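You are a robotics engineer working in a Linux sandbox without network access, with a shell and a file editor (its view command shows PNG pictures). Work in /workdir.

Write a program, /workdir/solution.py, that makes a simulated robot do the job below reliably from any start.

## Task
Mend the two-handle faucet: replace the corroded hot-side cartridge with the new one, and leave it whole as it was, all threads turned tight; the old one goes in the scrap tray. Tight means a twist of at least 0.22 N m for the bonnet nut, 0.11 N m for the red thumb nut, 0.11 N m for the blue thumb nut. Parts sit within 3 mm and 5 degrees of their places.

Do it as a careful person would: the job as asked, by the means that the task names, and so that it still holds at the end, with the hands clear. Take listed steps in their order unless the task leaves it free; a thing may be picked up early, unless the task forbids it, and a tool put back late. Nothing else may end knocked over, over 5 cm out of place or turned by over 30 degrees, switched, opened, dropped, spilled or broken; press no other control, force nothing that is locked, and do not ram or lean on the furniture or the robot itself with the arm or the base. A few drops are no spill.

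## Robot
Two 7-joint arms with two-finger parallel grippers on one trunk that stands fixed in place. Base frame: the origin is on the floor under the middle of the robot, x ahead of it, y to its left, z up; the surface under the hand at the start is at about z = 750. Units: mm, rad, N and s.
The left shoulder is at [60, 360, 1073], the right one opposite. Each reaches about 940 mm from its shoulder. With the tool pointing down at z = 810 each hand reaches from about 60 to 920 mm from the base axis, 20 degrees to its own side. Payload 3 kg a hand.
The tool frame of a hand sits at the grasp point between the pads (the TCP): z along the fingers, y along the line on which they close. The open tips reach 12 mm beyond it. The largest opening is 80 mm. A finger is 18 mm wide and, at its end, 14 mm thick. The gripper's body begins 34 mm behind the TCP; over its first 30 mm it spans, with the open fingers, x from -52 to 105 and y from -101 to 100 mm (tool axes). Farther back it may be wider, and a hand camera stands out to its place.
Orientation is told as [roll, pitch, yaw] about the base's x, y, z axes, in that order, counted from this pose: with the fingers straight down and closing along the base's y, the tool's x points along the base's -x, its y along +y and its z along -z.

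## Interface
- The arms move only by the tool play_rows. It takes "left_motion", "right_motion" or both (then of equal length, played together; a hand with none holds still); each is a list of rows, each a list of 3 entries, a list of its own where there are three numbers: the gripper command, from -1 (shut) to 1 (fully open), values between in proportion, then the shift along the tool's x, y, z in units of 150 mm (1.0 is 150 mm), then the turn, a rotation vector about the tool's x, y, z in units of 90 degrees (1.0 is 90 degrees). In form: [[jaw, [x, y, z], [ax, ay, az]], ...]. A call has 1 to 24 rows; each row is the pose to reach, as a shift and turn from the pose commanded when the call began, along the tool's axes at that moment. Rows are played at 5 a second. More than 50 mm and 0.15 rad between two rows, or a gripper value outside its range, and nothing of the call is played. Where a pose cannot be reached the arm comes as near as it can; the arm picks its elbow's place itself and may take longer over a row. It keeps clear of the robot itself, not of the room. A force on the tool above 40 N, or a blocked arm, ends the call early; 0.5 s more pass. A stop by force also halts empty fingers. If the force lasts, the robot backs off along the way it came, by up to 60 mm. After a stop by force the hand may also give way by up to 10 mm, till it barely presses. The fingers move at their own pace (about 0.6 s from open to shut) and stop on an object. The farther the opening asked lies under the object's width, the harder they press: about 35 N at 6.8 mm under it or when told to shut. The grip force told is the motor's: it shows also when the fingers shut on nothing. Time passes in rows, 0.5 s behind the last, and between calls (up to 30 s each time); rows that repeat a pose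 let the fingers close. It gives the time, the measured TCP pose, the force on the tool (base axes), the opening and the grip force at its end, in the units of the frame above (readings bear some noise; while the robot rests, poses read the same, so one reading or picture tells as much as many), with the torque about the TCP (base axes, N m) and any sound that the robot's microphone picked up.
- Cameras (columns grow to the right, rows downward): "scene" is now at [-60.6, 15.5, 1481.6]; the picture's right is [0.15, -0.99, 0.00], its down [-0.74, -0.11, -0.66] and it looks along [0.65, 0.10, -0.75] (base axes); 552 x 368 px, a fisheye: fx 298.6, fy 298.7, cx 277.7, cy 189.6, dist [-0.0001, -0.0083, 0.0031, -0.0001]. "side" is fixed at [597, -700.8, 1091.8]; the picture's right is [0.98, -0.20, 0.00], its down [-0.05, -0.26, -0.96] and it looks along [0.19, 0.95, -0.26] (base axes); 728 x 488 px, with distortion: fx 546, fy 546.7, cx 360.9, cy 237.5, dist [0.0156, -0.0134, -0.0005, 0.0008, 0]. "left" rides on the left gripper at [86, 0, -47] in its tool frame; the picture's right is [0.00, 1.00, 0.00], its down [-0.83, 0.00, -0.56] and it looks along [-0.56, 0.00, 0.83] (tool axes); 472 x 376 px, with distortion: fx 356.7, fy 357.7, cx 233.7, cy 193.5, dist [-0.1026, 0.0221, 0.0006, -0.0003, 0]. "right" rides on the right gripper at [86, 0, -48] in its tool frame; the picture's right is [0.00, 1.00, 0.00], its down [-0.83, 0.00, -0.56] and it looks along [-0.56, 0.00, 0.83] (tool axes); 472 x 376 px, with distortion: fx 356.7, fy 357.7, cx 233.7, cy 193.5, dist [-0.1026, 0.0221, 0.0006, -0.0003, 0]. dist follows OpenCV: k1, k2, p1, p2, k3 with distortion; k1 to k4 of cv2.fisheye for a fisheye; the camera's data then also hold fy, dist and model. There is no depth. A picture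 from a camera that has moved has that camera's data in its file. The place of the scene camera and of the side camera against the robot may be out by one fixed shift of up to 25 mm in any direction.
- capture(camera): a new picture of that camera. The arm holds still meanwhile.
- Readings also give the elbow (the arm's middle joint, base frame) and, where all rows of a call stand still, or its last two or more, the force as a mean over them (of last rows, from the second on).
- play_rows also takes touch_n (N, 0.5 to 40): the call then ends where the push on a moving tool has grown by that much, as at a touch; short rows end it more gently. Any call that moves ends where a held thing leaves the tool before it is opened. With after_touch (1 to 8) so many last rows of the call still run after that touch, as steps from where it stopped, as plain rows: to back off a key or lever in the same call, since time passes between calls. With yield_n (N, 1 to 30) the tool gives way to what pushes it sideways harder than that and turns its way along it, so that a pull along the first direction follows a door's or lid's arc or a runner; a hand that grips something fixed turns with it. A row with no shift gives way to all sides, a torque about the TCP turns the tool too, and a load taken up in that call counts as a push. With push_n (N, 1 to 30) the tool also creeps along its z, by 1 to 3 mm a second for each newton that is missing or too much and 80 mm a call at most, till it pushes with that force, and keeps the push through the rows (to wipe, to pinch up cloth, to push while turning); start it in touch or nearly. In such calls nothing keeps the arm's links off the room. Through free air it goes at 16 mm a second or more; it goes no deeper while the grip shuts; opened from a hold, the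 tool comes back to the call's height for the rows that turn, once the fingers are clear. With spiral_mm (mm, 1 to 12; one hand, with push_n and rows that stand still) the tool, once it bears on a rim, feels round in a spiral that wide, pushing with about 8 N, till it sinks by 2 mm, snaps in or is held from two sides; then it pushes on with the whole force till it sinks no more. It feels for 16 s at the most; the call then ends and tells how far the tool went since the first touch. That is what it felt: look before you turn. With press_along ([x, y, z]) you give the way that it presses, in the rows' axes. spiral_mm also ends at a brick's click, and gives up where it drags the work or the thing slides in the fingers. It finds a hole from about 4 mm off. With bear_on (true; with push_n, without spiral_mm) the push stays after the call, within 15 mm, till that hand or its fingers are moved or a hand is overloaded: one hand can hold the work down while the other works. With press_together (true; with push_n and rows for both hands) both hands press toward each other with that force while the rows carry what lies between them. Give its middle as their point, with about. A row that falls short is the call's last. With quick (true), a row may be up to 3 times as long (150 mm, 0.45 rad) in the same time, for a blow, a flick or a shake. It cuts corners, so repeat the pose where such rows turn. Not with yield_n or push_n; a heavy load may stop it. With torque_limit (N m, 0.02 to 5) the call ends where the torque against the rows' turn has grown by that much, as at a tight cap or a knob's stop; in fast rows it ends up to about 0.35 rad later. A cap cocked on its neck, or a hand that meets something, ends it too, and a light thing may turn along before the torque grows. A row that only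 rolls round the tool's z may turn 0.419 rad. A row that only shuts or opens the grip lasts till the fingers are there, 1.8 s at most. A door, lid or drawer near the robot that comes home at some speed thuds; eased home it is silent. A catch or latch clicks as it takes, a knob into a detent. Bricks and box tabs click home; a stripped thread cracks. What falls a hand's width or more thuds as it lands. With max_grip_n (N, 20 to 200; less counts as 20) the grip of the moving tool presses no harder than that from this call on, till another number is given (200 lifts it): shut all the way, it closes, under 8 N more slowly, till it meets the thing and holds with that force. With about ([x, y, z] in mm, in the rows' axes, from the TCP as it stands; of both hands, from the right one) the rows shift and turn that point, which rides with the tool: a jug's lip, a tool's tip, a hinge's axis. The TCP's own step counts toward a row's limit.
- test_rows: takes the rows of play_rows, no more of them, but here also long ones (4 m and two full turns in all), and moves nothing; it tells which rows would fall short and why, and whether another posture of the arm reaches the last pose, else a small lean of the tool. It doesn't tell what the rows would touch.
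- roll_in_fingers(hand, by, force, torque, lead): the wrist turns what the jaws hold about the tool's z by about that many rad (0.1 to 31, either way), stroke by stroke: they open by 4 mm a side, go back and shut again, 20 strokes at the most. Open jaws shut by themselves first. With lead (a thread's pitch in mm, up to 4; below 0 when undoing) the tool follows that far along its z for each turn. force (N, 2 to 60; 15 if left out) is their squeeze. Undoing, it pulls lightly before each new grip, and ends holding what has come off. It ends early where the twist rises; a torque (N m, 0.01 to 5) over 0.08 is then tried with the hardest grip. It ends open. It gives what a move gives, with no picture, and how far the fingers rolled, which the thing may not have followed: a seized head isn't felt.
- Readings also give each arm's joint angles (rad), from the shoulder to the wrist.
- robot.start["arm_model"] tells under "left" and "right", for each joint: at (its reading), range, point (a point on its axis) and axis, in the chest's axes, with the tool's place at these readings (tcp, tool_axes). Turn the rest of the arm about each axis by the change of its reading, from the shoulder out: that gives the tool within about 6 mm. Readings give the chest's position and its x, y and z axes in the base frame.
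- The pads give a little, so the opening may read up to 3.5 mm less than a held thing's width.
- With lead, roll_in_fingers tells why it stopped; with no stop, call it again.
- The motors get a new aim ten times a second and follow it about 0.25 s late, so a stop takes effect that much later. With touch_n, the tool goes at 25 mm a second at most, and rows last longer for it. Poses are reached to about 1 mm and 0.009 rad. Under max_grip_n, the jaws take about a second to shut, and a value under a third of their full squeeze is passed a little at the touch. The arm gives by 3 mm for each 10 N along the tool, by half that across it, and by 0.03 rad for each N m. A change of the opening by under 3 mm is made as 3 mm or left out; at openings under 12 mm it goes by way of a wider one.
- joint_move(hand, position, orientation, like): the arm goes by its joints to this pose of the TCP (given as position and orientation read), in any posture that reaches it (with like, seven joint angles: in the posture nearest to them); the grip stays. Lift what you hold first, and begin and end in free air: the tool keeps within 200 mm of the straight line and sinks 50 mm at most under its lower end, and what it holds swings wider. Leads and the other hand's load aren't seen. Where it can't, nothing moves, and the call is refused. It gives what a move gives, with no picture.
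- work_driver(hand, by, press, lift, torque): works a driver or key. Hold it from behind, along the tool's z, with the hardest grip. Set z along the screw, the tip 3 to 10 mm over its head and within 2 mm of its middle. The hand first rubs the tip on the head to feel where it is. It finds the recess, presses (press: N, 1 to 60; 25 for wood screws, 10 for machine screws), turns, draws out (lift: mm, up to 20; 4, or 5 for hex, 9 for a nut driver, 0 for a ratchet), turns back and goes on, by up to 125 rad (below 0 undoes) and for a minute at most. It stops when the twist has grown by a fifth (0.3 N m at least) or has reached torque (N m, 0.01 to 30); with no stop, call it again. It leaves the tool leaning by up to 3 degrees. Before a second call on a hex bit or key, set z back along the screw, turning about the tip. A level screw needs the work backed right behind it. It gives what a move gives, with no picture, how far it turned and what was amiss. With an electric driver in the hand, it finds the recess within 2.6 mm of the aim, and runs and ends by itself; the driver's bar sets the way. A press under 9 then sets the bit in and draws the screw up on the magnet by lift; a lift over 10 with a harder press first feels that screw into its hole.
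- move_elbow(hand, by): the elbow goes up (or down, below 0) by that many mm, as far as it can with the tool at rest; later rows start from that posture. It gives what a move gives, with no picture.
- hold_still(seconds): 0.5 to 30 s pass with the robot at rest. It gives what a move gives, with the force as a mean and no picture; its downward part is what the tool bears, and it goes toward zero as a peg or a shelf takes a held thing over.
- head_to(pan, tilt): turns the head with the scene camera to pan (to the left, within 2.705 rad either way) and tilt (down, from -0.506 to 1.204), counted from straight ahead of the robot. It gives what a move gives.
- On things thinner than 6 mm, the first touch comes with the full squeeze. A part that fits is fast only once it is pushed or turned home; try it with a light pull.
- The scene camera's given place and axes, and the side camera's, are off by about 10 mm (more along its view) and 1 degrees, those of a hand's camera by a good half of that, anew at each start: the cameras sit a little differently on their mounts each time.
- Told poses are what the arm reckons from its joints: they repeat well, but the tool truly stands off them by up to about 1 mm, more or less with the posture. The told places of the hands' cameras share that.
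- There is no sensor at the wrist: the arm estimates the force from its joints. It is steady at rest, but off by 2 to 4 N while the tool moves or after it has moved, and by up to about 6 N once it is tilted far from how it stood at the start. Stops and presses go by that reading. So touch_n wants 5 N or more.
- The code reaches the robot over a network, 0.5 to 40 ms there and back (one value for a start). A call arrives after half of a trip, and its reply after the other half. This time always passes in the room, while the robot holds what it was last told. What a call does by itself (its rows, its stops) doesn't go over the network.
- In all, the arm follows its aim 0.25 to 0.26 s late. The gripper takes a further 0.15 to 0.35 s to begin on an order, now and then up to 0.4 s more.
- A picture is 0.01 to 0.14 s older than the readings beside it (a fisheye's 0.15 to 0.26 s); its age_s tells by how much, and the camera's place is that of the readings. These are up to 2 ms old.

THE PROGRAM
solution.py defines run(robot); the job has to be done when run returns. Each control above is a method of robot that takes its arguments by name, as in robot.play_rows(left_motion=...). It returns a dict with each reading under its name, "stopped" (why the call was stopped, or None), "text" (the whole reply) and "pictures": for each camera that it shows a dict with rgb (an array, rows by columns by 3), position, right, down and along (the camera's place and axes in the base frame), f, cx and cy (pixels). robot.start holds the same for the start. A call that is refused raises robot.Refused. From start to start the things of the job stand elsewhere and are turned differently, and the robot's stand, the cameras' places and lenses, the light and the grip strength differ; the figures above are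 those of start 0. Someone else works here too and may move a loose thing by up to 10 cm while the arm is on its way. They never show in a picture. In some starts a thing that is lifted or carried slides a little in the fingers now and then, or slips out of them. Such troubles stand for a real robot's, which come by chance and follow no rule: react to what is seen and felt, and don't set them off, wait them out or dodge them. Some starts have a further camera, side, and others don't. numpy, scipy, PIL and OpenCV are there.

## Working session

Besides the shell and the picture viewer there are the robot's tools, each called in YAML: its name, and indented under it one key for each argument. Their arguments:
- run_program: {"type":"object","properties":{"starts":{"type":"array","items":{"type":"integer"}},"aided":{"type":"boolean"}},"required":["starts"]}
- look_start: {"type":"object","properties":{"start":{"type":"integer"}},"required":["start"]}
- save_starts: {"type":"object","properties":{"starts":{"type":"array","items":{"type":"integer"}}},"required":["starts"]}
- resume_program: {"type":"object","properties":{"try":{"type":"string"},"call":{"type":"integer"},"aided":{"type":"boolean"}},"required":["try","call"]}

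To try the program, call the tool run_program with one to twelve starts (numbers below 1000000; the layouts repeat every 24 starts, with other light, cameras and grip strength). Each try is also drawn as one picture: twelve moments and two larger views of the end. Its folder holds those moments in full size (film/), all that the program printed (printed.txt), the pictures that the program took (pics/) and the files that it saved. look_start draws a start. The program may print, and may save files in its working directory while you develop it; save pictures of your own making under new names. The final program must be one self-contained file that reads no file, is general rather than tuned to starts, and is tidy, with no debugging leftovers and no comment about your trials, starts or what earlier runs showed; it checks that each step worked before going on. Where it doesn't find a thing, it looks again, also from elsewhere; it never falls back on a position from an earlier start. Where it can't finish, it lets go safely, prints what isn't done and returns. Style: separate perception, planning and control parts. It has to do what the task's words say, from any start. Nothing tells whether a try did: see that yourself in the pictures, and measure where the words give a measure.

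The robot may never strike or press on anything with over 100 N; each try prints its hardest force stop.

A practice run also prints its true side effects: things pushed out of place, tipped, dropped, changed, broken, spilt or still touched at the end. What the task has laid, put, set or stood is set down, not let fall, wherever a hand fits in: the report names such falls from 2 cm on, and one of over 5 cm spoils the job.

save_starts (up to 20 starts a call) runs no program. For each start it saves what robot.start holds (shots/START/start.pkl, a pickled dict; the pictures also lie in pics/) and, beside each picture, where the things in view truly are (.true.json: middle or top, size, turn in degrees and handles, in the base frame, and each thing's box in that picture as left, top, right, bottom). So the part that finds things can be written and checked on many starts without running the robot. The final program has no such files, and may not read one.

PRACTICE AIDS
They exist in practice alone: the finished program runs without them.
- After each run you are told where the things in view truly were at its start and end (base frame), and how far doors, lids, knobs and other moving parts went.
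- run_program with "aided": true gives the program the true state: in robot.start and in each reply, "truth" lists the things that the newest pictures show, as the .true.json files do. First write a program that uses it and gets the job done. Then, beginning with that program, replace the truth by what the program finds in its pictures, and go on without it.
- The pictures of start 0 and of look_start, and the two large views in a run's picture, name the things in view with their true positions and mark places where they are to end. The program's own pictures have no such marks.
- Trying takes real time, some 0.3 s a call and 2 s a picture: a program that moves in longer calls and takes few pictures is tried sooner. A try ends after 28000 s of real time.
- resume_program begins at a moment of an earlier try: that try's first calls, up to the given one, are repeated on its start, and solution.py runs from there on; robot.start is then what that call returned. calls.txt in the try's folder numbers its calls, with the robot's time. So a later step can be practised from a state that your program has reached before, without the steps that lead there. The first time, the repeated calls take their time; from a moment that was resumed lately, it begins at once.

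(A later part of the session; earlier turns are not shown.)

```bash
        arm, bench, part = self.right, self.bench, OLD_CARTRIDGE
        self.rest(self.left)
        calibration = self.calibrate(arm, part.shape, bench.places[part])
        self.finish_calibration(arm, calibration, bench.table)
        self.find_vessel(arm, TRAY, bench.cold - 140 * bench.left + 30 * bench.front)
        self.pick_up(arm, part)
        floor = self.find_vessel(arm, TRAY, bench.places[TRAY])
        self.set_down(arm, part, floor, arm.pose.yaw)
        self.find(arm, part.name, part.shape, floor, arm.pose.yaw, 0.0)
        self.rest(arm)

    def put_on(self, part, below):
        arm = self.left
        self.pick_up(arm, part)
        self.insert(arm, part, below)
        del self.bench.places[part]
        if part.pitch:
            self.screw_on(arm, part)
        self.let_go(arm, part)

    def check_height(self):
        self.find_hot_side(RED_NUT, self.left.pose.yaw, 0.0)
        if abs(self.feel_top(self.bench.hot) - self.bench.table - FAUCET_HEIGHT) > 1.5:
            raise Trouble("the red thumb nut stands at another height than before")

    def tighten_blue_nut(self):
        bench, part = self.bench, BLUE_NUT
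        arm, other = (self.left, self.right) if bench.cold[1] > 0 else (self.right, self.left)
        self.rest(other)
        arm.set_opening(part.opening)
        yaw = arm.facing(bench.cold) + 30
        foot = self.find(arm, part.name, part.shape, bench.seat(part), yaw, 0.0)
        if not self.close_on(arm, part, foot, yaw, FIRM_GRIP):
            raise Trouble(f"the {part.name} cannot be gripped")
        if arm.stroke(yaw - 60, 0.0):
            raise Trouble(f"the {part.name} does not get tight")
        self.let_go(arm, part)

    def rest(self, arm):
        """Takes the hand up and back, out of the way."""
        self.travel(arm, Pose(np.array([500.0, arm.shoulder[1], self.bench.table + 260]), 0.0))


def run(robot):
    job = Job(robot)
    steps = job.steps()
    for done, (_, step) in enumerate(steps):
        try:
            step()
        except (Trouble, robot.Refused) as trouble:
            print(f"Stopped: {trouble}. Not done: " + "; ".join(name for name, _ in steps[done:]) + ".")
            break
    else:
        print("The faucet is mended and the old cartridge is in the scrap tray.")
    for arm in (job.left, job.right):
        job.rest(arm)
EOF
cat > dev/hook.py <<'EOF'


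# ---------------- development hook ----------------
import pickle as _pk, time as _time, traceback as _tb, functools as _ft, json as _json
np.set_printoptions(precision=1, suppress=True, linewidth=200)
_S = dict(n=0, t=0.0, calls=0, truth={}, depth=0, job=None)
_T0 = _time.time()
def _log(*a): print(f"{_S['t']:6.1f} #{_S['calls']}", *a, flush=True)
def _key(t): return t['name'] + ('' if t['name'] not in ('trim cover', 'faucet handle') else '*' if _cold(t) else '')
def _cold(t):
    b = _S['truth'].get('blue thumb nut')
    return b is not None and np.hypot(t['centre'][0] - b[0], t['centre'][1] - b[1]) < 8
_WATCH = ('two-handle', 'new cart', 'corroded', 'trim', 'faucet handle', 'bonnet', 'red th', 'blue th', 'scrap', 'spares')
def _truth(r, quiet=False):
    out = []
    for t in sorted(r.get('truth') or [], key=lambda t: not t['name'].startswith('blue')):
        if t['name'].startswith(_WATCH) and 'centre' in t:
            v = (*t['centre'], t['yaw'], t.get('tilt') or 0); k = _key(t); o = _S['truth'].get(k)
            if o is None or max(abs(a - b) for a, b in zip(o, v)) >= 2:
                _S['truth'][k] = v; out.append(f"{k[:9]}({v[0]:.0f},{v[1]:.0f},{v[2]:.0f} y{v[3]:.0f} t{v[4]:.0f})")
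    if out and not quiet: _log('   T', ' '.join(out))
class _Robot:
    def __init__(s, r): s._r = r; s.start = r.start; s.Refused = r.Refused; _truth(r.start)
    def __getattr__(s, name):
        f = getattr(s._r, name)
        def g(**k):
            r = f(**k); _S['calls'] += 1; _S['t'] = r.get('clock', _S['t']); _S['last'] = r
            ex = [l[:260] for l in r['text'].split('\n') if l and not l.startswith(('left_', 'right_', 'chest', 'head', 'clock', 'stops so far'))
                  and 'as much as was asked' not in l and name != 'capture']
            if ex: _log('   !', name, *ex)
            if name == 'capture':
                _S['n'] += 1; j = _S['job']; a = j.left if k['camera'] == 'left' else j.right
                _pk.dump(dict(pic=r['pictures'][k['camera']], mount=a.mount, tcp=a.tcp, axes=a.axes, gap=a.gap, held=a.held and a.held.name, truth=r.get('truth'), t=_S['t']), open(f"p{_S['n']:03d}.pkl", 'wb'))
                _truth(r)
            elif _S['job'] and (_S['job'].left.held or _S['job'].right.held) and not _S.get('hush'): _truth(r)
            return r
        return g
def _fmt(x):
    if isinstance(x, (Part, Vessel)): return x.name
    if isinstance(x, Arm): return x.side[0].upper()
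    if isinstance(x, Shape): return f"S{len(x.pieces)}{x.colour}"
    if isinstance(x, (float, np.floating)): return f"{x:.2f}"
    if isinstance(x, tuple): return '(' + ','.join(map(_fmt, x)) + ')'
    if isinstance(x, Pose): return f"P{x.point}y{x.yaw:.0f}"
    if isinstance(x, (View, Calibration, Job)): return ''
    return str(x)
def _trace(owner, name, extra=None, hush=False):
    f = getattr(owner, name) if not isinstance(owner, dict) else owner[name]
    @_ft.wraps(f)
    def g(*a, **k):
        old = _S.get('hush'); _S['hush'] = old or hush
        try: r = f(*a, **k)
        except Trouble as e: _log('  X', name, type(e).__name__, e); raise
        finally: _S['hush'] = old
        _log('  ', name, ' '.join(map(_fmt, a)), '->', _fmt(r), extra(*a) if extra else '')
        if hush: _truth(_S['last'])
        return r
    if isinstance(owner, dict): owner[name] = g
    else: setattr(owner, name, g)
def _st(a):
    r = _S['last']; return f"pt={a.point} e={a.point-a.pose.point} lead={a.pose.lead:.1f} gap={a.gap} F={np.array(r[a.side+'_ft_force'])} Mz={r[a.side+'_moment'][2]}"
_trace(globals(), 'best_match', lambda *a: f"p{_S['n']}")
_trace(globals(), 'spot_vessel')
_trace(Calibration, 'finish', lambda c, z: f"mount={c.mount[:3]} {np.degrees(c.mount[3:])} foot={c.foot}")
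for _n in ('feel', 'pulls_free', 'spiral_in'): _trace(Arm, _n, lambda a, *r: _st(a), hush=True)
_trace(Arm, 'stroke', lambda a, *r: _st(a), hush=True)
for _n in ('close_on', 'set_down', 'insert'): _trace(Job, _n, lambda j, a, *r: _st(a) + f" hang={getattr(j,'hang',0):.1f}")
_trace(Job, 'feel_top')
_steps = Job.steps
def _logged_steps(self):
    _S['job'] = self
    def wrap(n, f):
        def g(): _log('STEP', n, f"rt={_time.time()-_T0:.0f}"); f()
        return g
    return [(n, wrap(n, f)) for n, f in _steps(self)]
Job.steps = _logged_steps
_run = run
def run(robot):
    try: _run(_Robot(robot))
    except Exception: _tb.print_exc(); print(_tb.format_exc())
    _log('END', f"rt={_time.time()-_T0:.0f}"); print(' ' * 2500)
EOF
cat > dev/build.sh <<'EOF'
cd /workdir; cat src/[1-9]_*.py > solution.py; [ "$1" = final ] || cat dev/hook.py >> solution.py; python3 -m py_compile solution.py && wc -l solution.py
EOF
bash dev/build.sh
sed -i "s/for f in ('1_model','2_perception'): exec(open(f'\/workdir\/src\/{f}.py').read())/for f in sorted(glob.glob('\/workdir\/src\/[1-9]_*.py')): exec(open(f).read())/" dev/tools.py
cat > dev/t4.py <<'EOF'
from tools import *
for s in range(24):
    d=load(f'/workdir/shots/{s}/start.pkl'); out=[]
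    for side in ('left','right'):
        v=View(d['pictures'][side],np.zeros(6))
        out+=[spot_thumb_nut(v,RED_NUT,750),spot_thumb_nut(v,BLUE_NUT,750),spot_vessel(v,DISH if side=='left' else TRAY,750)]
    print(s,*[o if o is None else (o[:2].round() if not isinstance(o,tuple) else (None if o[0] is None else o[0][:2].round(),o[1])) for o in out])
for s,y in ((0,162),(1,162),(2,162),(3,162),(11,262),(22,62)):
    c=Calibration(RED_NUT.shape,np.array([783,y-8,866.])); t=time.time()
    ok=[c.add(View(load(f'/workdir/runs/010_start{s}/L{i}.pkl')['pic'],c.mount)) for i in (0,4,2,3,1,5,6)]
    m=c.mount.copy(); print(s,ok,m[:3],c.foot,end=' '); print(c.finish(866.),c.mount[:3],np.degrees(c.mount[3:]),c.foot,round(time.time()-t,1))
EOF
cd dev; python3 t4.py
```

```text
1105 solution.py
0 [774. 172.] [771. -29.] (array([769., 307.]), True) None [780. -29.] (array([ 740., -173.]), True)
1 [987.  79.] [985. 116.] (array([732., 288.]), True) None [777. -36.] (array([ 736., -177.]), True)
2 [763. 154.] [761. -48.] (array([757., 284.]), True) None None (array([ 726., -178.]), True)
3 [776. 159.] [774. -47.] (None, False) None [766. -41.] (array([ 729., -180.]), True)
4 [777. 156.] [779. -45.] (array([758., 292.]), True) None [777. -38.] (array([ 741., -173.]), True)
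5 None [687. 320.] (None, False) None [765.  11.] (array([ 728., -128.]), True)
6 [756. 163.] None (array([749., 300.]), True) [1005.   33.] [769. -49.] (array([ 733., -187.]), True)
7 [762. 152.] [761. -46.] (array([747., 264.]), False) None [765. -53.] (array([ 732., -187.]), True)
8 [776. 110.] [1017.   58.] (array([751., 245.]), True) None [775. -96.] (array([ 740., -233.]), True)
9 [775. 170.] [776. -36.] (array([711., 274.]), False) None [789. -37.] (array([ 747., -180.]), True)
10 [765. 166.] [762. -29.] (array([765., 309.]), True) None [778. -44.] (array([ 742., -183.]), True)
11 [772. 259.] None (array([728., 400.]), False) None None (array([736., -78.]), True)
12 [772. 164.] [771. -37.] (array([717., 297.]), False) [1051.   81.] [783. -27.] (array([ 743., -172.]), True)
13 [767. 158.] [996.  85.] (array([756., 307.]), True) None [779. -41.] (array([ 737., -188.]), True)
14 [770. 155.] [772. -54.] (array([740., 308.]), True) None None (array([ 731., -180.]), True)
15 [1031.   72.] [1033.  110.] (array([774., 312.]), True) None [771. -34.] (array([ 727., -174.]), True)
16 [755. 163.] None (None, False) None None (array([ 748., -174.]), True)
17 [785. 159.] [788. -52.] (array([756., 307.]), True) None [776. -53.] (array([ 741., -189.]), True)
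18 [772. 162.] None (array([766., 302.]), True) None [765. -34.] (array([ 731., -168.]), True)
19 [771. 116.] None (array([749., 240.]), True) None [773. -90.] (array([ 738., -227.]), True)
20 [782. 165.] [781. -43.] (array([772., 310.]), True) None None (array([ 735., -184.]), True)
21 [768. 107.] None (None, False) None [773. -88.] (array([ 738., -228.]), True)
22 [770.  64.] None (array([762., 204.]), True) [764.  50.] [ 765. -149.] (array([ 730., -285.]), True)
23 [765. 106.] None (array([753., 263.]), True) None [782. -97.] (array([ 743., -237.]), True)
0 [True, True, True, True, True, True, True] [-7.39 -2.21 -1.42] [772.41 161.63 866.  ] 0.3831291596408414 [-7.33 -2.43 -1.73] [-0.11 -0.59 -0.12] [772.4  161.63 866.  ] 1.0
1 [True, True, True, True, True, True, True] [3.54 9.47 6.38] [772.89 162.44 866.  ] 0.5589858611151376 [4.31 9.5  6.5 ] [-0.19 -0.5  -0.32] [773.   162.45 866.  ] 0.9
2 [True, True, True, True, True, True, True] [4.02 3.65 5.39] [773.1 160.7 866. ] 0.6184440205642032 [4.17 3.64 5.6 ] [-0.85  0.36 -0.47] [773.13 160.71 866.  ] 0.9
3 [True, True, True, True, True, True, True] [-2.42 -0.09  0.61] [773.58 162.41 866.  ] 0.6270926717054773 [-2.99 -0.3   0.48] [ 0.    0.72 -0.4 ] [773.57 162.4  866.  ] 1.0
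11 [True, True, True, True, True, True, True] [2.36 1.9  4.16] [773.27 261.22 866.  ] 0.6087280312514045 [2.51 1.81 4.21] [-0.07  0.03  0.13] [773.29 261.22 866.  ] 0.9
22 [True, True, True, True, True, True, True] [-0.73 -0.34 -6.94] [773.59  61.95 866.  ] 0.27049936838083355 [-1.29 -0.6  -6.78] [-0.53  0.43 -0.16] [773.54  61.94 866.  ] 1.1
```

```bash
cd /workdir && ls && cat src/1_model.py src/2_perception.py
```

```text
__pycache__
dev
pics
runs
shots
solution.py
src
start0
tab.py
"""Replaces the hot-side cartridge of a two-handle faucet.

Lengths are in mm and angles in degrees, in the robot's base frame, unless a name says otherwise.
"""
from dataclasses import dataclass, replace

import cv2
import numpy as np
from scipy.optimize import least_squares
from scipy.spatial.transform import Rotation

UP = np.array([0.0, 0.0, 1.0])


class Trouble(Exception):
    """A step has not worked."""


class Dropped(Trouble):
    """The part has left the fingers."""


# ======================================================================================
# The faucet and its parts
# ======================================================================================

ROUGH_TABLE_HEIGHT = 750.0
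FAUCET_HEIGHT = 133.0
HANDLES_APART = 204.0
STEM_SHOULDER, STEM_TIP = 110.0, 123.5      # over the table, with the cartridge fitted
SOCKET_RIM = 68.5


@dataclass(frozen=True)
class Shape:
    """An upright round thing: convex pieces from the top down, each made of (radius, height)."""
    pieces: tuple
    colour: str = ""

    @property
    def height(self):
        return max(z for piece in self.pieces for _, z in piece)

    @property
    def radius(self):
        return max(r for piece in self.pieces for r, _ in piece)


@dataclass(frozen=True)
class Part:
    name: str
    shape: Shape            # standing by itself
    fitted: Shape           # as the topmost part on the faucet
    level: float            # of its foot over the table, when fitted
    grip: float             # where the fingers take it, over its foot
    width: float            # between the pads
    tilt: float = 0.0       # of the hand, so that the palm clears the stem
    pitch: float = 0.0
    turns: float = 0.0

    @property
    def opening(self):
        return self.width + 15


@dataclass(frozen=True)
class Vessel:
    name: str
    colour: str
    side: float
    floor: float
    rim: float


def stem(level, hidden):
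    """The stem's pieces for a part whose foot is at `level` and which hides `hidden` mm of it."""
    shoulder, tip = STEM_SHOULDER - level, STEM_TIP - level
    thread = ((2.9, max(hidden, shoulder)), (2.9, tip))
    shank = ((5.9, hidden), (5.9, shoulder - 1.4), (4.5, shoulder))
    return (thread, shank) if hidden < shoulder else (thread,)


def circle(radius, height):
    return ((radius, height),)


def cylinder(radius, low, high):
    return ((radius, low), (radius, high))


def thumb_nut(colour):
    shape = Shape((cylinder(10.7, 0.0, 14.3) + circle(8.05, 17.0),), colour)
    return Part(f"{colour} thumb nut", shape, shape, 116.0, 14.0, 21.1, pitch=1.0, turns=3.0)


def cartridge(name, colour):
    shape = Shape(stem(52.0, 19.4) + (cylinder(12.0, 18.5, 19.4),), colour)
    return Part(name, shape, shape, 52.0, 48.0, 11.3)


RED_NUT, BLUE_NUT = thumb_nut("red"), thumb_nut("blue")
OLD_CARTRIDGE, NEW_CARTRIDGE = cartridge("old cartridge", "green"), cartridge("new cartridge", "brass")
HANDLE = Part("handle",
              Shape((circle(3.7, 26.5), cylinder(21.6, 0.0, 26.5)), "white"),
              Shape(stem(89.0, 26.5) + (cylinder(21.6, 0.0, 26.5),), "white"),
              89.0, 21.0, 42.8)
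COVER = Part("trim cover",
             Shape((circle(6.7, 33.3), circle(18.9, 33.3), circle(24.4, 27.5))),
             Shape(stem(52.0, 33.3) + (circle(18.9, 33.3), circle(24.4, 27.5))),
             52.0, 22.0, 48.5, tilt=40.0)
BONNET = Part("bonnet nut",
              Shape((circle(6.2, 18.0), cylinder(17.5, 0.0, 18.0)), "brass"),
              Shape(stem(58.0, 18.0) + (cylinder(17.5, 0.0, 18.0),), "brass"),
              58.0, 13.5, 35.0, tilt=40.0, pitch=1.5, turns=3.0)
SOCKET_SHAPE = Shape((circle(11.1, 16.5), circle(13.7, 16.5), cylinder(13.7, 0.0, 16.5)), "brass")
SOCKET = Part("socket", SOCKET_SHAPE, SOCKET_SHAPE, 52.0, 0.0, 0.0)
DISH = Vessel("spares dish", "blue", 100.0, 4.0, 14.0)
TRAY = Vessel("scrap tray", "red", 130.0, 4.0, 22.0)


# ======================================================================================
# Perception
# ======================================================================================

COLOURS = {
    "red": lambda r, g, b, mid: (r > 1.8 * g) & (r > 1.8 * b) & (g < 1.3 * b),
    "blue": lambda r, g, b, mid: (b > 1.35 * r) & (b > 1.1 * g),
    "green": lambda r, g, b, mid: (g > 1.15 * r) & (g > b),
    "brass": lambda r, g, b, mid: (g > 1.5 * b) & (r < 1.6 * g) & (r > 0.9 * g),
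    "white": lambda r, g, b, mid: (r < 1.3 * b) & (b < 1.2 * r) & (g > 1.15 * mid),
}


class View:
    """A picture of a hand camera. `mount` is the camera's error: a shift and a turn (rad)."""

    def __init__(self, picture, mount):
        self.picture = picture
        self.focal = np.array([picture["f"], picture.get("fy", picture["f"])])
        self.middle = np.array([picture["cx"], picture["cy"]])
        self.dist = np.asarray(picture.get("dist", np.zeros(5)), float)
        self.set_mount(mount)

        self.rgb = cv2.GaussianBlur(picture["rgb"].astype(np.float32), (0, 0), 0.8)
        red, green, blue = np.moveaxis(self.rgb, 2, 0)
        self.mid = float(np.median(green))
        self.tones = np.dstack([(red + green + blue) / 6, red - green, green - blue])
        soft = cv2.GaussianBlur(self.tones, (0, 0), 0.9)
        du, dv = (cv2.Sobel(soft, cv2.CV_32F, *order) / 8 for order in ((1, 0), (0, 1)))
        self.edges = np.dstack([(du * du).sum(2), (du * dv).sum(2), (dv * dv).sum(2)])
        self.grain = 3 * float(np.median(self.edges[..., 0] + self.edges[..., 2]))

    def set_mount(self, mount):
        told = np.column_stack([self.picture[axis] for axis in ("right", "down", "along")])
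        self.place = self.picture["position"] + told @ mount[:3]
        self.axes = told @ Rotation.from_rotvec(mount[3:]).as_matrix()

    def project(self, points):
        local = (points - self.place) @ self.axes
        x, y = np.moveaxis(local[..., :2] / np.maximum(local[..., 2:], 1.0), -1, 0)
        k1, k2, p1, p2, k3 = self.dist
        rr = np.minimum(x * x + y * y, 1.5)
        gain = 1 + rr * (k1 + rr * (k2 + rr * k3))
        u = x * gain + 2 * p1 * x * y + p2 * (rr + 2 * x * x)
        v = y * gain + p1 * (rr + 2 * y * y) + 2 * p2 * x * y
        return np.stack([u, v], -1) * self.focal + self.middle

    def on_level(self, pixels, z):
        """Where the rays through the pixels meet the level plane at height z."""
        flat = (np.reshape(pixels, (-1, 1, 2)) - self.middle) / self.focal
        flat = cv2.undistortPoints(flat, np.eye(3), self.dist)[:, 0]
        rays = np.column_stack([flat, np.ones(len(flat))]) @ self.axes.T
        return self.place + rays * ((z - self.place[2]) / np.minimum(rays[:, 2], -1e-3))[:, None]

    def shows(self, pixels):
        rows, columns = self.rgb.shape[:2]
        return np.all((pixels >= 2) & (pixels < (columns - 3, rows - 3)), axis=-1)

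    def mask(self, colour):
        return COLOURS[colour](*np.moveaxis(self.rgb + 3, 2, 0), self.mid)


def sample(image, pixels):
    u, v = np.moveaxis(pixels.astype(np.float32), -1, 0)
    return cv2.remap(image, u, v, cv2.INTER_LINEAR, borderMode=cv2.BORDER_REPLICATE)


def ring(radius, height, count=72):
    angle = np.arange(count) * 2 * np.pi / count
    return np.column_stack([radius * np.cos(angle), radius * np.sin(angle), np.full(count, height)])


def outline(view, shape, foot, spacing=2.0):
    """Points (from the foot) on the shape's visible edges, and the edges' normals in the picture."""
    points, normals, nearer = [], [], []
    for piece in shape.pieces:
        corners = np.vstack([ring(*level) for level in piece])
        pixels = view.project(foot + corners)
        hull = cv2.convexHull(pixels.astype(np.float32), returnPoints=False)[:, 0]
        hull = np.append(hull, hull[0])
        run = np.append(0, np.cumsum(np.linalg.norm(np.diff(pixels[hull], axis=0), axis=1)))
        marks = np.linspace(0, run[-1], int(np.clip(run[-1] / spacing, 12, 400)), endpoint=False)
        own = np.column_stack([np.interp(marks, run, corners[hull, k]) for k in range(3)])
        line = view.project(foot + own).astype(np.float32)
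        along = np.roll(line, -1, 0) - np.roll(line, 1, 0)
        free = [all(cv2.pointPolygonTest(other, tuple(p), True) < -1 for other in nearer) for p in line]
        points.append(own[free])
        normals.append((along[:, ::-1] * (1, -1) / (np.hypot(*along.T)[:, None] + 1e-6))[free])
        nearer.append(line)
    return np.vstack(points), np.vstack(normals)


def edge_support(view, points, normals, feet):
    """For each foot, the share of the outline that lies along edges of the picture."""
    pixels = view.project(feet[:, None] + points)
    uu, uv, vv = np.moveaxis(sample(view.edges, pixels), -1, 0)
    nu, nv = normals.T
    across = uu * nu * nu + 2 * uv * nu * nv + vv * nv * nv
    along = uu + vv - across
    return np.mean(view.shows(pixels) * across / (across + 4 * along + view.grain), axis=1)


def colour_share(view, shape, foot):
    """The share of the shape's image that has the shape's colour."""
    if not shape.colour:
        return 1.0
    inside = np.zeros(view.rgb.shape[:2], np.uint8)
    for piece in shape.pieces:
        pixels = view.project(foot + np.vstack([ring(*level, 24) for level in piece]))
        cv2.fillConvexPoly(inside, cv2.convexHull(np.round(pixels).astype(np.int32)), 1)
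    return float(view.mask(shape.colour)[inside > 0].mean()) if inside.any() else 0.0


def edge_errors(view, shape, foot, reach):
    """Pairs the outline with the edges within `reach` pixels; gives their distances for any foot."""
    points, normals = outline(view, shape, foot)
    pixels = view.project(foot + points)
    steps = np.arange(-reach - 0.5, reach + 0.75, 0.25)
    tones = sample(view.tones, pixels[:, None] + steps[:, None] * normals[:, None])
    slope = np.linalg.norm(tones[:, 4:] - tones[:, :-4], axis=2)
    peak = slope.max(1)
    crest = np.maximum(slope - 0.7 * peak[:, None], 0) + 1e-9
    edges = pixels + (crest @ steps[2:-2] / crest.sum(1))[:, None] * normals
    weight = view.shows(pixels) * peak ** 2 / (peak ** 2 + 4 * view.grain)
    return lambda moved: weight * np.sum((view.project(moved + points) - edges) * normals, axis=1)


def refine(view, shape, foot):
    for reach in (3, 2):
        errors = edge_errors(view, shape, foot, reach)
        xy = least_squares(lambda xy: np.append(errors(np.append(xy, foot[2])), 0.1 * (xy - foot[:2])),
                           foot[:2], loss="soft_l1", f_scale=0.5).x
        foot = np.append(xy, foot[2])
    return foot


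def best_match(view, shape, guess, span):
    """The best place within `span` of the guess for the shape's foot, and its edge support."""
    tiles = int(np.ceil(span / 20))
    half = span / tiles
    middles = (np.arange(tiles) * 2 + 1) * half - span
    candidates = []
    for middle in (guess + (x, y, 0) for x in middles for y in middles):
        corners = middle + shape.height / 2 * UP + ring(1.4 * half, 0.0, 8)
        if not view.shows(view.project(np.vstack([corners, corners.mean(0)]))).any():
            continue
        step = 1.5 * np.linalg.norm(middle + shape.height * UP - view.place) / view.focal[0]
        offsets = np.linspace(-half, half, int(2 * half / step) + 2)
        feet = middle + np.array([(x, y, 0) for x in offsets for y in offsets])
        support = edge_support(view, *outline(view, shape, middle, 4.0), feet)
        candidates.append((support.max(), feet[support.argmax()]))
    best = (guess, 0.0)
    for _, foot in sorted(candidates, key=lambda candidate: -candidate[0])[:8]:
        if colour_share(view, shape, foot) > 0.2:
            foot = refine(view, shape, foot)
            support = edge_support(view, *outline(view, shape, foot), foot[None])[0]
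            best = max(best, (foot, support), key=lambda match: match[1])
    return best


def blobs(view, colour):
    """The convex outlines of the patches that have this colour, the largest first."""
    mask = cv2.morphologyEx(view.mask(colour).astype(np.uint8), cv2.MORPH_OPEN, np.ones((3, 3)))
    contours = cv2.findContours(mask, cv2.RETR_EXTERNAL, cv2.CHAIN_APPROX_SIMPLE)[0]
    hulls = sorted(map(cv2.convexHull, contours), key=cv2.contourArea, reverse=True)
    return [hull[:, 0].astype(np.float32) for hull in hulls if cv2.contourArea(hull) > 30]


def spot_thumb_nut(view, nut, table):
    """The foot of a thumb nut that sits on a handle anywhere in the view, or None."""
    found = []
    for hull in blobs(view, nut.shape.colour):
        centre = view.on_level(cv2.minEnclosingCircle(hull)[0], table + nut.level + 8)[0]
        area = cv2.contourArea(hull) * (np.linalg.norm(centre - view.place) / view.focal[0]) ** 2
        if 120 < area < 1000:
            foot, support = best_match(view, nut.shape, centre - 8 * UP, 8)
            under = foot - (nut.level - HANDLE.level) * UP
            if support > 0.3 and colour_share(view, HANDLE.shape, under) > 0.4:
                found.append((support, foot))
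    return max(found, key=lambda match: match[0])[1] if found else None


def spot_vessel(view, vessel, table):
    """The middle of the vessel's floor (or None), and whether all of the vessel is in view."""
    for hull in blobs(view, vessel.colour):
        rim = view.on_level(hull, table + vessel.rim)[:, :2].astype(np.float32)
        middle, sides, _ = cv2.minAreaRect(rim)
        if min(sides) > 0.4 * vessel.side and 0.7 * vessel.side < max(sides) < 1.4 * vessel.side:
            whole = min(sides) > 0.9 * vessel.side and max(sides) < 1.25 * vessel.side
            return np.append(middle, table + vessel.floor), whole
    return None, False


class Calibration:
    """Finds the error of a hand camera's mount, and an upright thing's foot, from several views."""
    MOUNT_SPREAD = np.array([6.0, 6.0, 6.0, 0.01, 0.01, 0.01])

    def __init__(self, shape, foot):
        self.shape, self.foot, self.mount = shape, foot, np.zeros(6)
        self.sightings = []

    def add(self, view):
        """Looks for the thing in a further view, and takes the view in if it is there."""
        foot, support = best_match(view, self.shape, self.foot, 30 if len(self.sightings) < 3 else 10)
        if support < 0.3:
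            return False
        middle = self.shape.height / 2 * UP
        self.sightings.append((view, view.project(foot + middle)))
        self._solve(lambda foot: [2 * (view.project(foot + middle) - pixel) for view, pixel in self.sightings])
        return True

    def finish(self, foot_height):
        """Fits the outline in all views, the foot's height being known. Gives the misfit in pixels."""
        rise = foot_height - self.foot[2]
        self.foot = self.foot + rise * UP
        told = self.sightings[0][0].axes
        self.mount = self.mount + np.append(rise * UP @ told, np.zeros(3))
        for reach in (4, 3, 2):
            for view, _ in self.sightings:
                view.set_mount(self.mount)
            errors = [edge_errors(view, self.shape, self.foot, reach) for view, _ in self.sightings]
            self._solve(lambda foot: [0.5 * error(foot) for error in errors])
        return max(np.median(np.abs(error(self.foot))) for error in errors)

    def _solve(self, errors):
        def residuals(x):
            for view, _ in self.sightings:
                view.set_mount(x[:6])
            return np.concatenate([x[:6] / self.MOUNT_SPREAD, *errors(np.append(x[6:], self.foot[2]))])

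        x = least_squares(residuals, np.append(self.mount, self.foot[:2]), loss="soft_l1",
                          x_scale=np.append(self.MOUNT_SPREAD, (5.0, 5.0))).x
        residuals(x)
        self.mount, self.foot = x[:6], np.append(x[6:], self.foot[2])
```

```bash
cd /workdir && cat src/3_planning.py src/4_control.py
```

```text
# ======================================================================================
# Planning
# ======================================================================================

def heading(yaw):
    return np.array([np.cos(np.radians(yaw)), np.sin(np.radians(yaw)), 0.0])


def bearing(vector):
    return float(np.degrees(np.arctan2(vector[1], vector[0])))


def at_height(point, z):
    return np.array([point[0], point[1], z])


@dataclass(frozen=True)
class Pose:
    """The hand holds, or is about to hold, a part whose axis runs through `point`.

    The hand leans by `tilt` toward `yaw`, its camera on the upper side. The yaw is not wrapped, as
    the wrist cannot go round. `lead` is how far toward `yaw` the part sits off the pads' middle.
    """
    point: np.ndarray
    yaw: float
    tilt: float = 0.0
    lead: float = 0.0

    @property
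    def axes(self):
        lean = Rotation.from_euler("yz", [self.tilt, self.yaw], degrees=True)
        return lean.as_matrix() @ np.diag([-1.0, 1.0, -1.0])

    @property
    def tcp(self):
        return self.point - self.lead * heading(self.yaw) - self.tilt / 10 * self.axes[:, 2]

    def moved(self, shift):
        return replace(self, point=self.point + shift)

    def at(self, z):
        return replace(self, point=at_height(self.point, z))

    def toward(self, other, share):
        return Pose(*(mine + (theirs - mine) * share for mine, theirs in
                      zip(vars(self).values(), vars(other).values())))


def path(start, goal, step):
    """Poses from start to goal, spaced as the rows of a call may be."""
    distance = np.linalg.norm(goal.point - start.point)
    angle = np.hypot(goal.yaw - start.yaw, goal.tilt - start.tilt)
    only_rolls = start.tilt == goal.tilt == 0 and distance < 1.5
    count = int(max(1, np.ceil(distance / step), np.ceil(angle / (23.0 if only_rolls else 8.0))))
    return [start.toward(goal, (k + 1) / count) for k in range(count)]


def viewpoint(target, yaw, tilt, z):
    """The pose at height z from which the camera has the target ahead of the fingers."""
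    pose = Pose(at_height(target, z), yaw, tilt)
    camera = pose.tcp + pose.axes @ (86.0, 0.0, -47.0)
    ray = pose.axes @ (-0.62, 0.0, 0.78)
    seen = camera + ray * (target[2] - camera[2]) / ray[2]
    shift = (target - seen) @ heading(yaw)
    return pose.moved((shift if tilt else min(shift, 0.0)) * heading(yaw))


def hand_points(opening):
    """Points on the fingers, the palm, the wrist and the camera, in the tool's frame."""
    fingers = [(x, side * (opening / 2 + y), z) for x in (-9, 9) for side in (-1, 1)
               for y, z in ((0, 12), (14, 12), (0, -10), (20, -10), (26, -34))]
    palm = [(side * x, y, z) for side in (-1, 1) for y in np.linspace(-101, 101, 15)
            for x, z in ((20, -34), (26, -50), (33, -66), (33, -100))]
    wrist = [(x, y, z) for x, y, _ in ring(48.0, 0.0, 12) for z in (-110, -140, -170)]
    camera = [(x, y, z) for x in (45, 65, 85, 108) for y in (-24, 0, 24) for z in (-28, -70)]
    return np.array(fingers + palm + wrist + camera)


class Bench:
    """What stands where, and where there is room for the hand."""
    ROOM = 8.0

    def __init__(self):
        self.table = ROUGH_TABLE_HEIGHT
        self.hot = None             # the hot side's axis
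        self.left = None            # the direction from the cold side to the hot side
        self.places = {}            # the foot of each loose part, the floor of each vessel

    @property
    def front(self):
        return np.cross(UP, self.left)

    @property
    def cold(self):
        return self.hot - HANDLES_APART * self.left

    def seat(self, part):
        return at_height(self.cold if part is BLUE_NUT else self.hot, self.table + part.level)

    def travel_height(self, part=None):
        """The hand's height at which it, and the part that it holds, pass over everything."""
        return self.table + FAUCET_HEIGHT + 12 + (part.grip if part else 12)

    def obstacles(self, without):
        """Rounded boxes along the faucet: (middle, half length, half depth, rounding, height)."""
        middle = (self.hot + self.cold) / 2
        boxes = [(middle, 150, 55, 0, 52), (middle + 65 * self.front, 0, 75, 22, FAUCET_HEIGHT),
                 (self.cold, 0, 0, 25, FAUCET_HEIGHT), (self.hot, 0, 0, 25, FAUCET_HEIGHT)]
        for thing, place in self.places.items():
            if thing in without:
                continue
            if isinstance(thing, Vessel):
                boxes.append((place, 0, 0, 0.7 * thing.side, thing.rim))
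            else:
                boxes.append((place, 0, 0, thing.shape.radius, place[2] - self.table + thing.shape.height))
        return boxes

    def clearance(self, points, without=()):
        least = np.inf
        for middle, length, depth, rounding, height in self.obstacles(without):
            apart = np.abs((points - middle) @ np.column_stack([self.left, self.front]))
            aside = np.linalg.norm(np.maximum(apart - (length, depth), 0), axis=1) - rounding
            least = min(least, np.maximum(aside, points[:, 2] - self.table - height).min())
        return least

    def room_for_hand(self, part, foot, yaw):
        pose = Pose(foot + part.grip * UP, yaw, part.tilt)
        return self.clearance(pose.tcp + hand_points(part.opening) @ pose.axes.T, without=(part,))

    def grasp_yaw(self, part, foot, liked, low, high):
        """The yaw nearest to the liked one at which the hand has room around the part."""
        yaws = [yaw for yaw in liked + 15 * np.arange(-12, 13) if low <= yaw <= high]
        return max(yaws, key=lambda yaw: (min(self.room_for_hand(part, foot, yaw), self.ROOM), -abs(yaw - liked)))

    def free_spot(self, part, yaw, lefts):
        """A place on the table in front of the faucet with room for the part and for the hand."""
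        def room(foot):
            around = self.clearance(foot + ring(part.shape.radius, 1.0, 12), without=(part,))
            return min(around - 25, self.room_for_hand(part, foot, yaw), 2 * self.ROOM)

        return max((at_height(self.hot + left * self.left + front * self.front, self.table)
                    for left in lefts for front in (150, 170, 130)), key=room)


# ======================================================================================
# Control
# ======================================================================================

LIGHT_GRIP, FIRM_GRIP = 20.0, 30.0
TOUCH = 6.0


class Arm:
    """One arm with its gripper and its camera."""

    def __init__(self, robot, side):
        self.robot, self.side = robot, side
        self.shoulder = np.array([60.0, 360.0 if side == "left" else -360.0, 1073.0])
        self.mount = np.zeros(6)
        self.calibrated = False
        self.held = None
        self.jaw = 1.0
        self.bias = np.zeros(3)
        self.pose = Pose(np.zeros(3), 0.0)
        self._read(robot.start)
        self._take_up_reading()

    def _read(self, reply):
        self.tcp = np.array(reply[f"{self.side}_position"])
        turn = Rotation.from_euler("xyz", reply[f"{self.side}_orientation"])
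        self.axes = turn.as_matrix() @ np.diag([-1.0, 1.0, -1.0])
        self.gap = reply[f"{self.side}_finger_gap"]

    def _take_up_reading(self):
        """Goes on from where the arm is, after it has not gone where it was told."""
        self.commanded = (self.tcp, self.axes)
        self.bias = np.zeros(3)
        turned = bearing(np.cross(self.axes[:, 1], UP)) - self.pose.yaw
        tilt = np.degrees(np.arcsin(self.axes[2, 0]))
        self.pose = replace(self.pose, yaw=self.pose.yaw + (turned + 180) % 360 - 180,
                            tilt=tilt if tilt > 1 else 0.0)
        self.pose = self.pose.moved(self.tcp - self.pose.tcp)

    @property
    def point(self):
        """Where the pose's point really is."""
        return self.pose.point + self.tcp - self.pose.tcp

    def facing(self, point):
        """The yaw from which the wrist can roll by about -190 and +115 degrees."""
        return bearing(point - self.shoulder)

    def look(self):
        return View(self.robot.capture(camera=self.side)["pictures"][self.side], self.mount)

    def _play(self, poses, **options):
        """Plays the poses as rows. Gives False if a touch has ended them."""
        for first in range(0, len(poses), 24):
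            some = poses[first:first + 24]
            tcp, axes = self.commanded
            rows = [[self.jaw, ((pose.tcp + self.bias - tcp) @ axes / 150).tolist(),
                     (Rotation.from_matrix(axes.T @ pose.axes).as_rotvec() / (np.pi / 2)).tolist()]
                    for pose in some]
            reply = self.robot.play_rows(**{f"{self.side}_motion": rows}, **options)
            self._read(reply)
            start, self.pose = self.pose, some[-1]
            self.commanded = (self.pose.tcp + self.bias, self.pose.axes)
            stopped = reply["stopped"] or ""
            if "touch_n" in options and "as much as was asked" in stopped:
                way = self.commanded[0] - tcp
                share = np.clip((self.tcp - tcp) @ way / (way @ way), 0, 1)
                self.commanded = (tcp + share * way, self.pose.axes)
                self.pose = self.pose.moved(self.commanded[0] - self.bias - self.pose.tcp)
                return False
            if stopped or "out of reach" in reply["text"]:
                turned = bearing(np.cross(self.axes[:, 1], UP))
                self.pose = min([start, *some], key=lambda pose: np.linalg.norm(pose.tcp - self.tcp)
                                + abs((pose.yaw - turned + 180) % 360 - 180))
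                self._take_up_reading()
                self._check_hold(after_stop=True)
                raise Trouble(stopped or f"the {self.side} arm cannot reach that far")
            self._check_hold()
        return True

    def _check_hold(self, after_stop=False):
        if self.held and after_stop:
            self._read(self.robot.hold_still(seconds=1.0))
        if self.held and self.gap < self.held.width - 4:
            part, self.held = self.held, None
            raise Dropped(f"the {part.name} has slipped out of the fingers")

    def go(self, pose, step=40.0):
        self._play(path(self.pose, pose, step))

    def feel(self, pose, force=TOUCH):
        """Goes slowly to the pose. Gives False if it meets something on the way."""
        return self._play(path(self.pose, pose, 20.0), touch_n=force)

    def travel(self, pose, height):
        """Goes up to the height, over, and down to the pose."""
        self.bias = np.zeros(3)
        top = max(height, pose.point[2])
        if self.pose.point[2] < top - 2:
            self.go(self.pose.at(top))
        if self.pose.tilt == 0 and abs(pose.yaw - self.pose.yaw) > 40:
            self.go(replace(self.pose, yaw=pose.yaw))
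        self.go(pose.at(top))
        if pose.point[2] < top:
            self.go(pose)

    def trim(self):
        """Makes up, in the following moves, for how far the hand stands beside its aim."""
        self.bias = np.clip(self.bias + at_height(self.pose.point - self.point, 0.0), -2.0, 2.0)

    def set_opening(self, width):
        """The fingers go to this opening during the next move."""
        self.held = None
        self.jaw = float(np.clip(width / 40 - 1, -1, 1))

    def open(self, width):
        self.set_opening(width)
        self._play([self.pose])

    def shut(self, force):
        self.jaw = -1.0
        self._play([self.pose], max_grip_n=force)

    def grip(self, part, force=LIGHT_GRIP):
        """Shuts the fingers. Gives whether they hold something as wide as the part."""
        self.shut(force)
        self.held = part if abs(self.gap - part.width) < 2.2 else None
        return self.held is not None

    def pulls_free(self):
        """Whether the held part follows a light pull upward."""
        start = self.pose
        for _ in range(2):
            before = self.tcp[2]
            self.go(self.pose.moved(3.0 * UP))
            if self.tcp[2] - before < 1.6:
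                self.go(start)
                return False
        return True

    def stroke(self, yaw, pitch):
        """Turns the held nut to this yaw. Gives False if the pads slip round it instead.

        The nuts have flats, so the opening swells and shrinks while the pads slip, and only then.
        """
        start = self.pose
        turn = yaw - start.yaw
        goal = replace(start.moved(pitch * turn / 360 * UP), yaw=yaw)
        gaps = []
        for angle in ((3, 11, 19, 27) if start.tilt else (4, 14, 24, 34, 44)):
            if angle < abs(turn):
                self.go(start.toward(goal, angle / abs(turn)))
                gaps.append(self.gap)
        follows = np.ptp(gaps) < 0.55
        self.go(goal if follows else goal.at(start.point[2]))
        return follows

    def spiral_in(self):
        """Presses the held part down and feels round for the hole."""
        reply = self.robot.play_rows(**{f"{self.side}_motion": [[self.jaw, [0, 0, 0], [0, 0, 0]]] * 3},
                                     push_n=8, spiral_mm=4, press_along=(-UP @ self.axes).tolist())
        self._read(reply)
        self._take_up_reading()
        self._check_hold()
```

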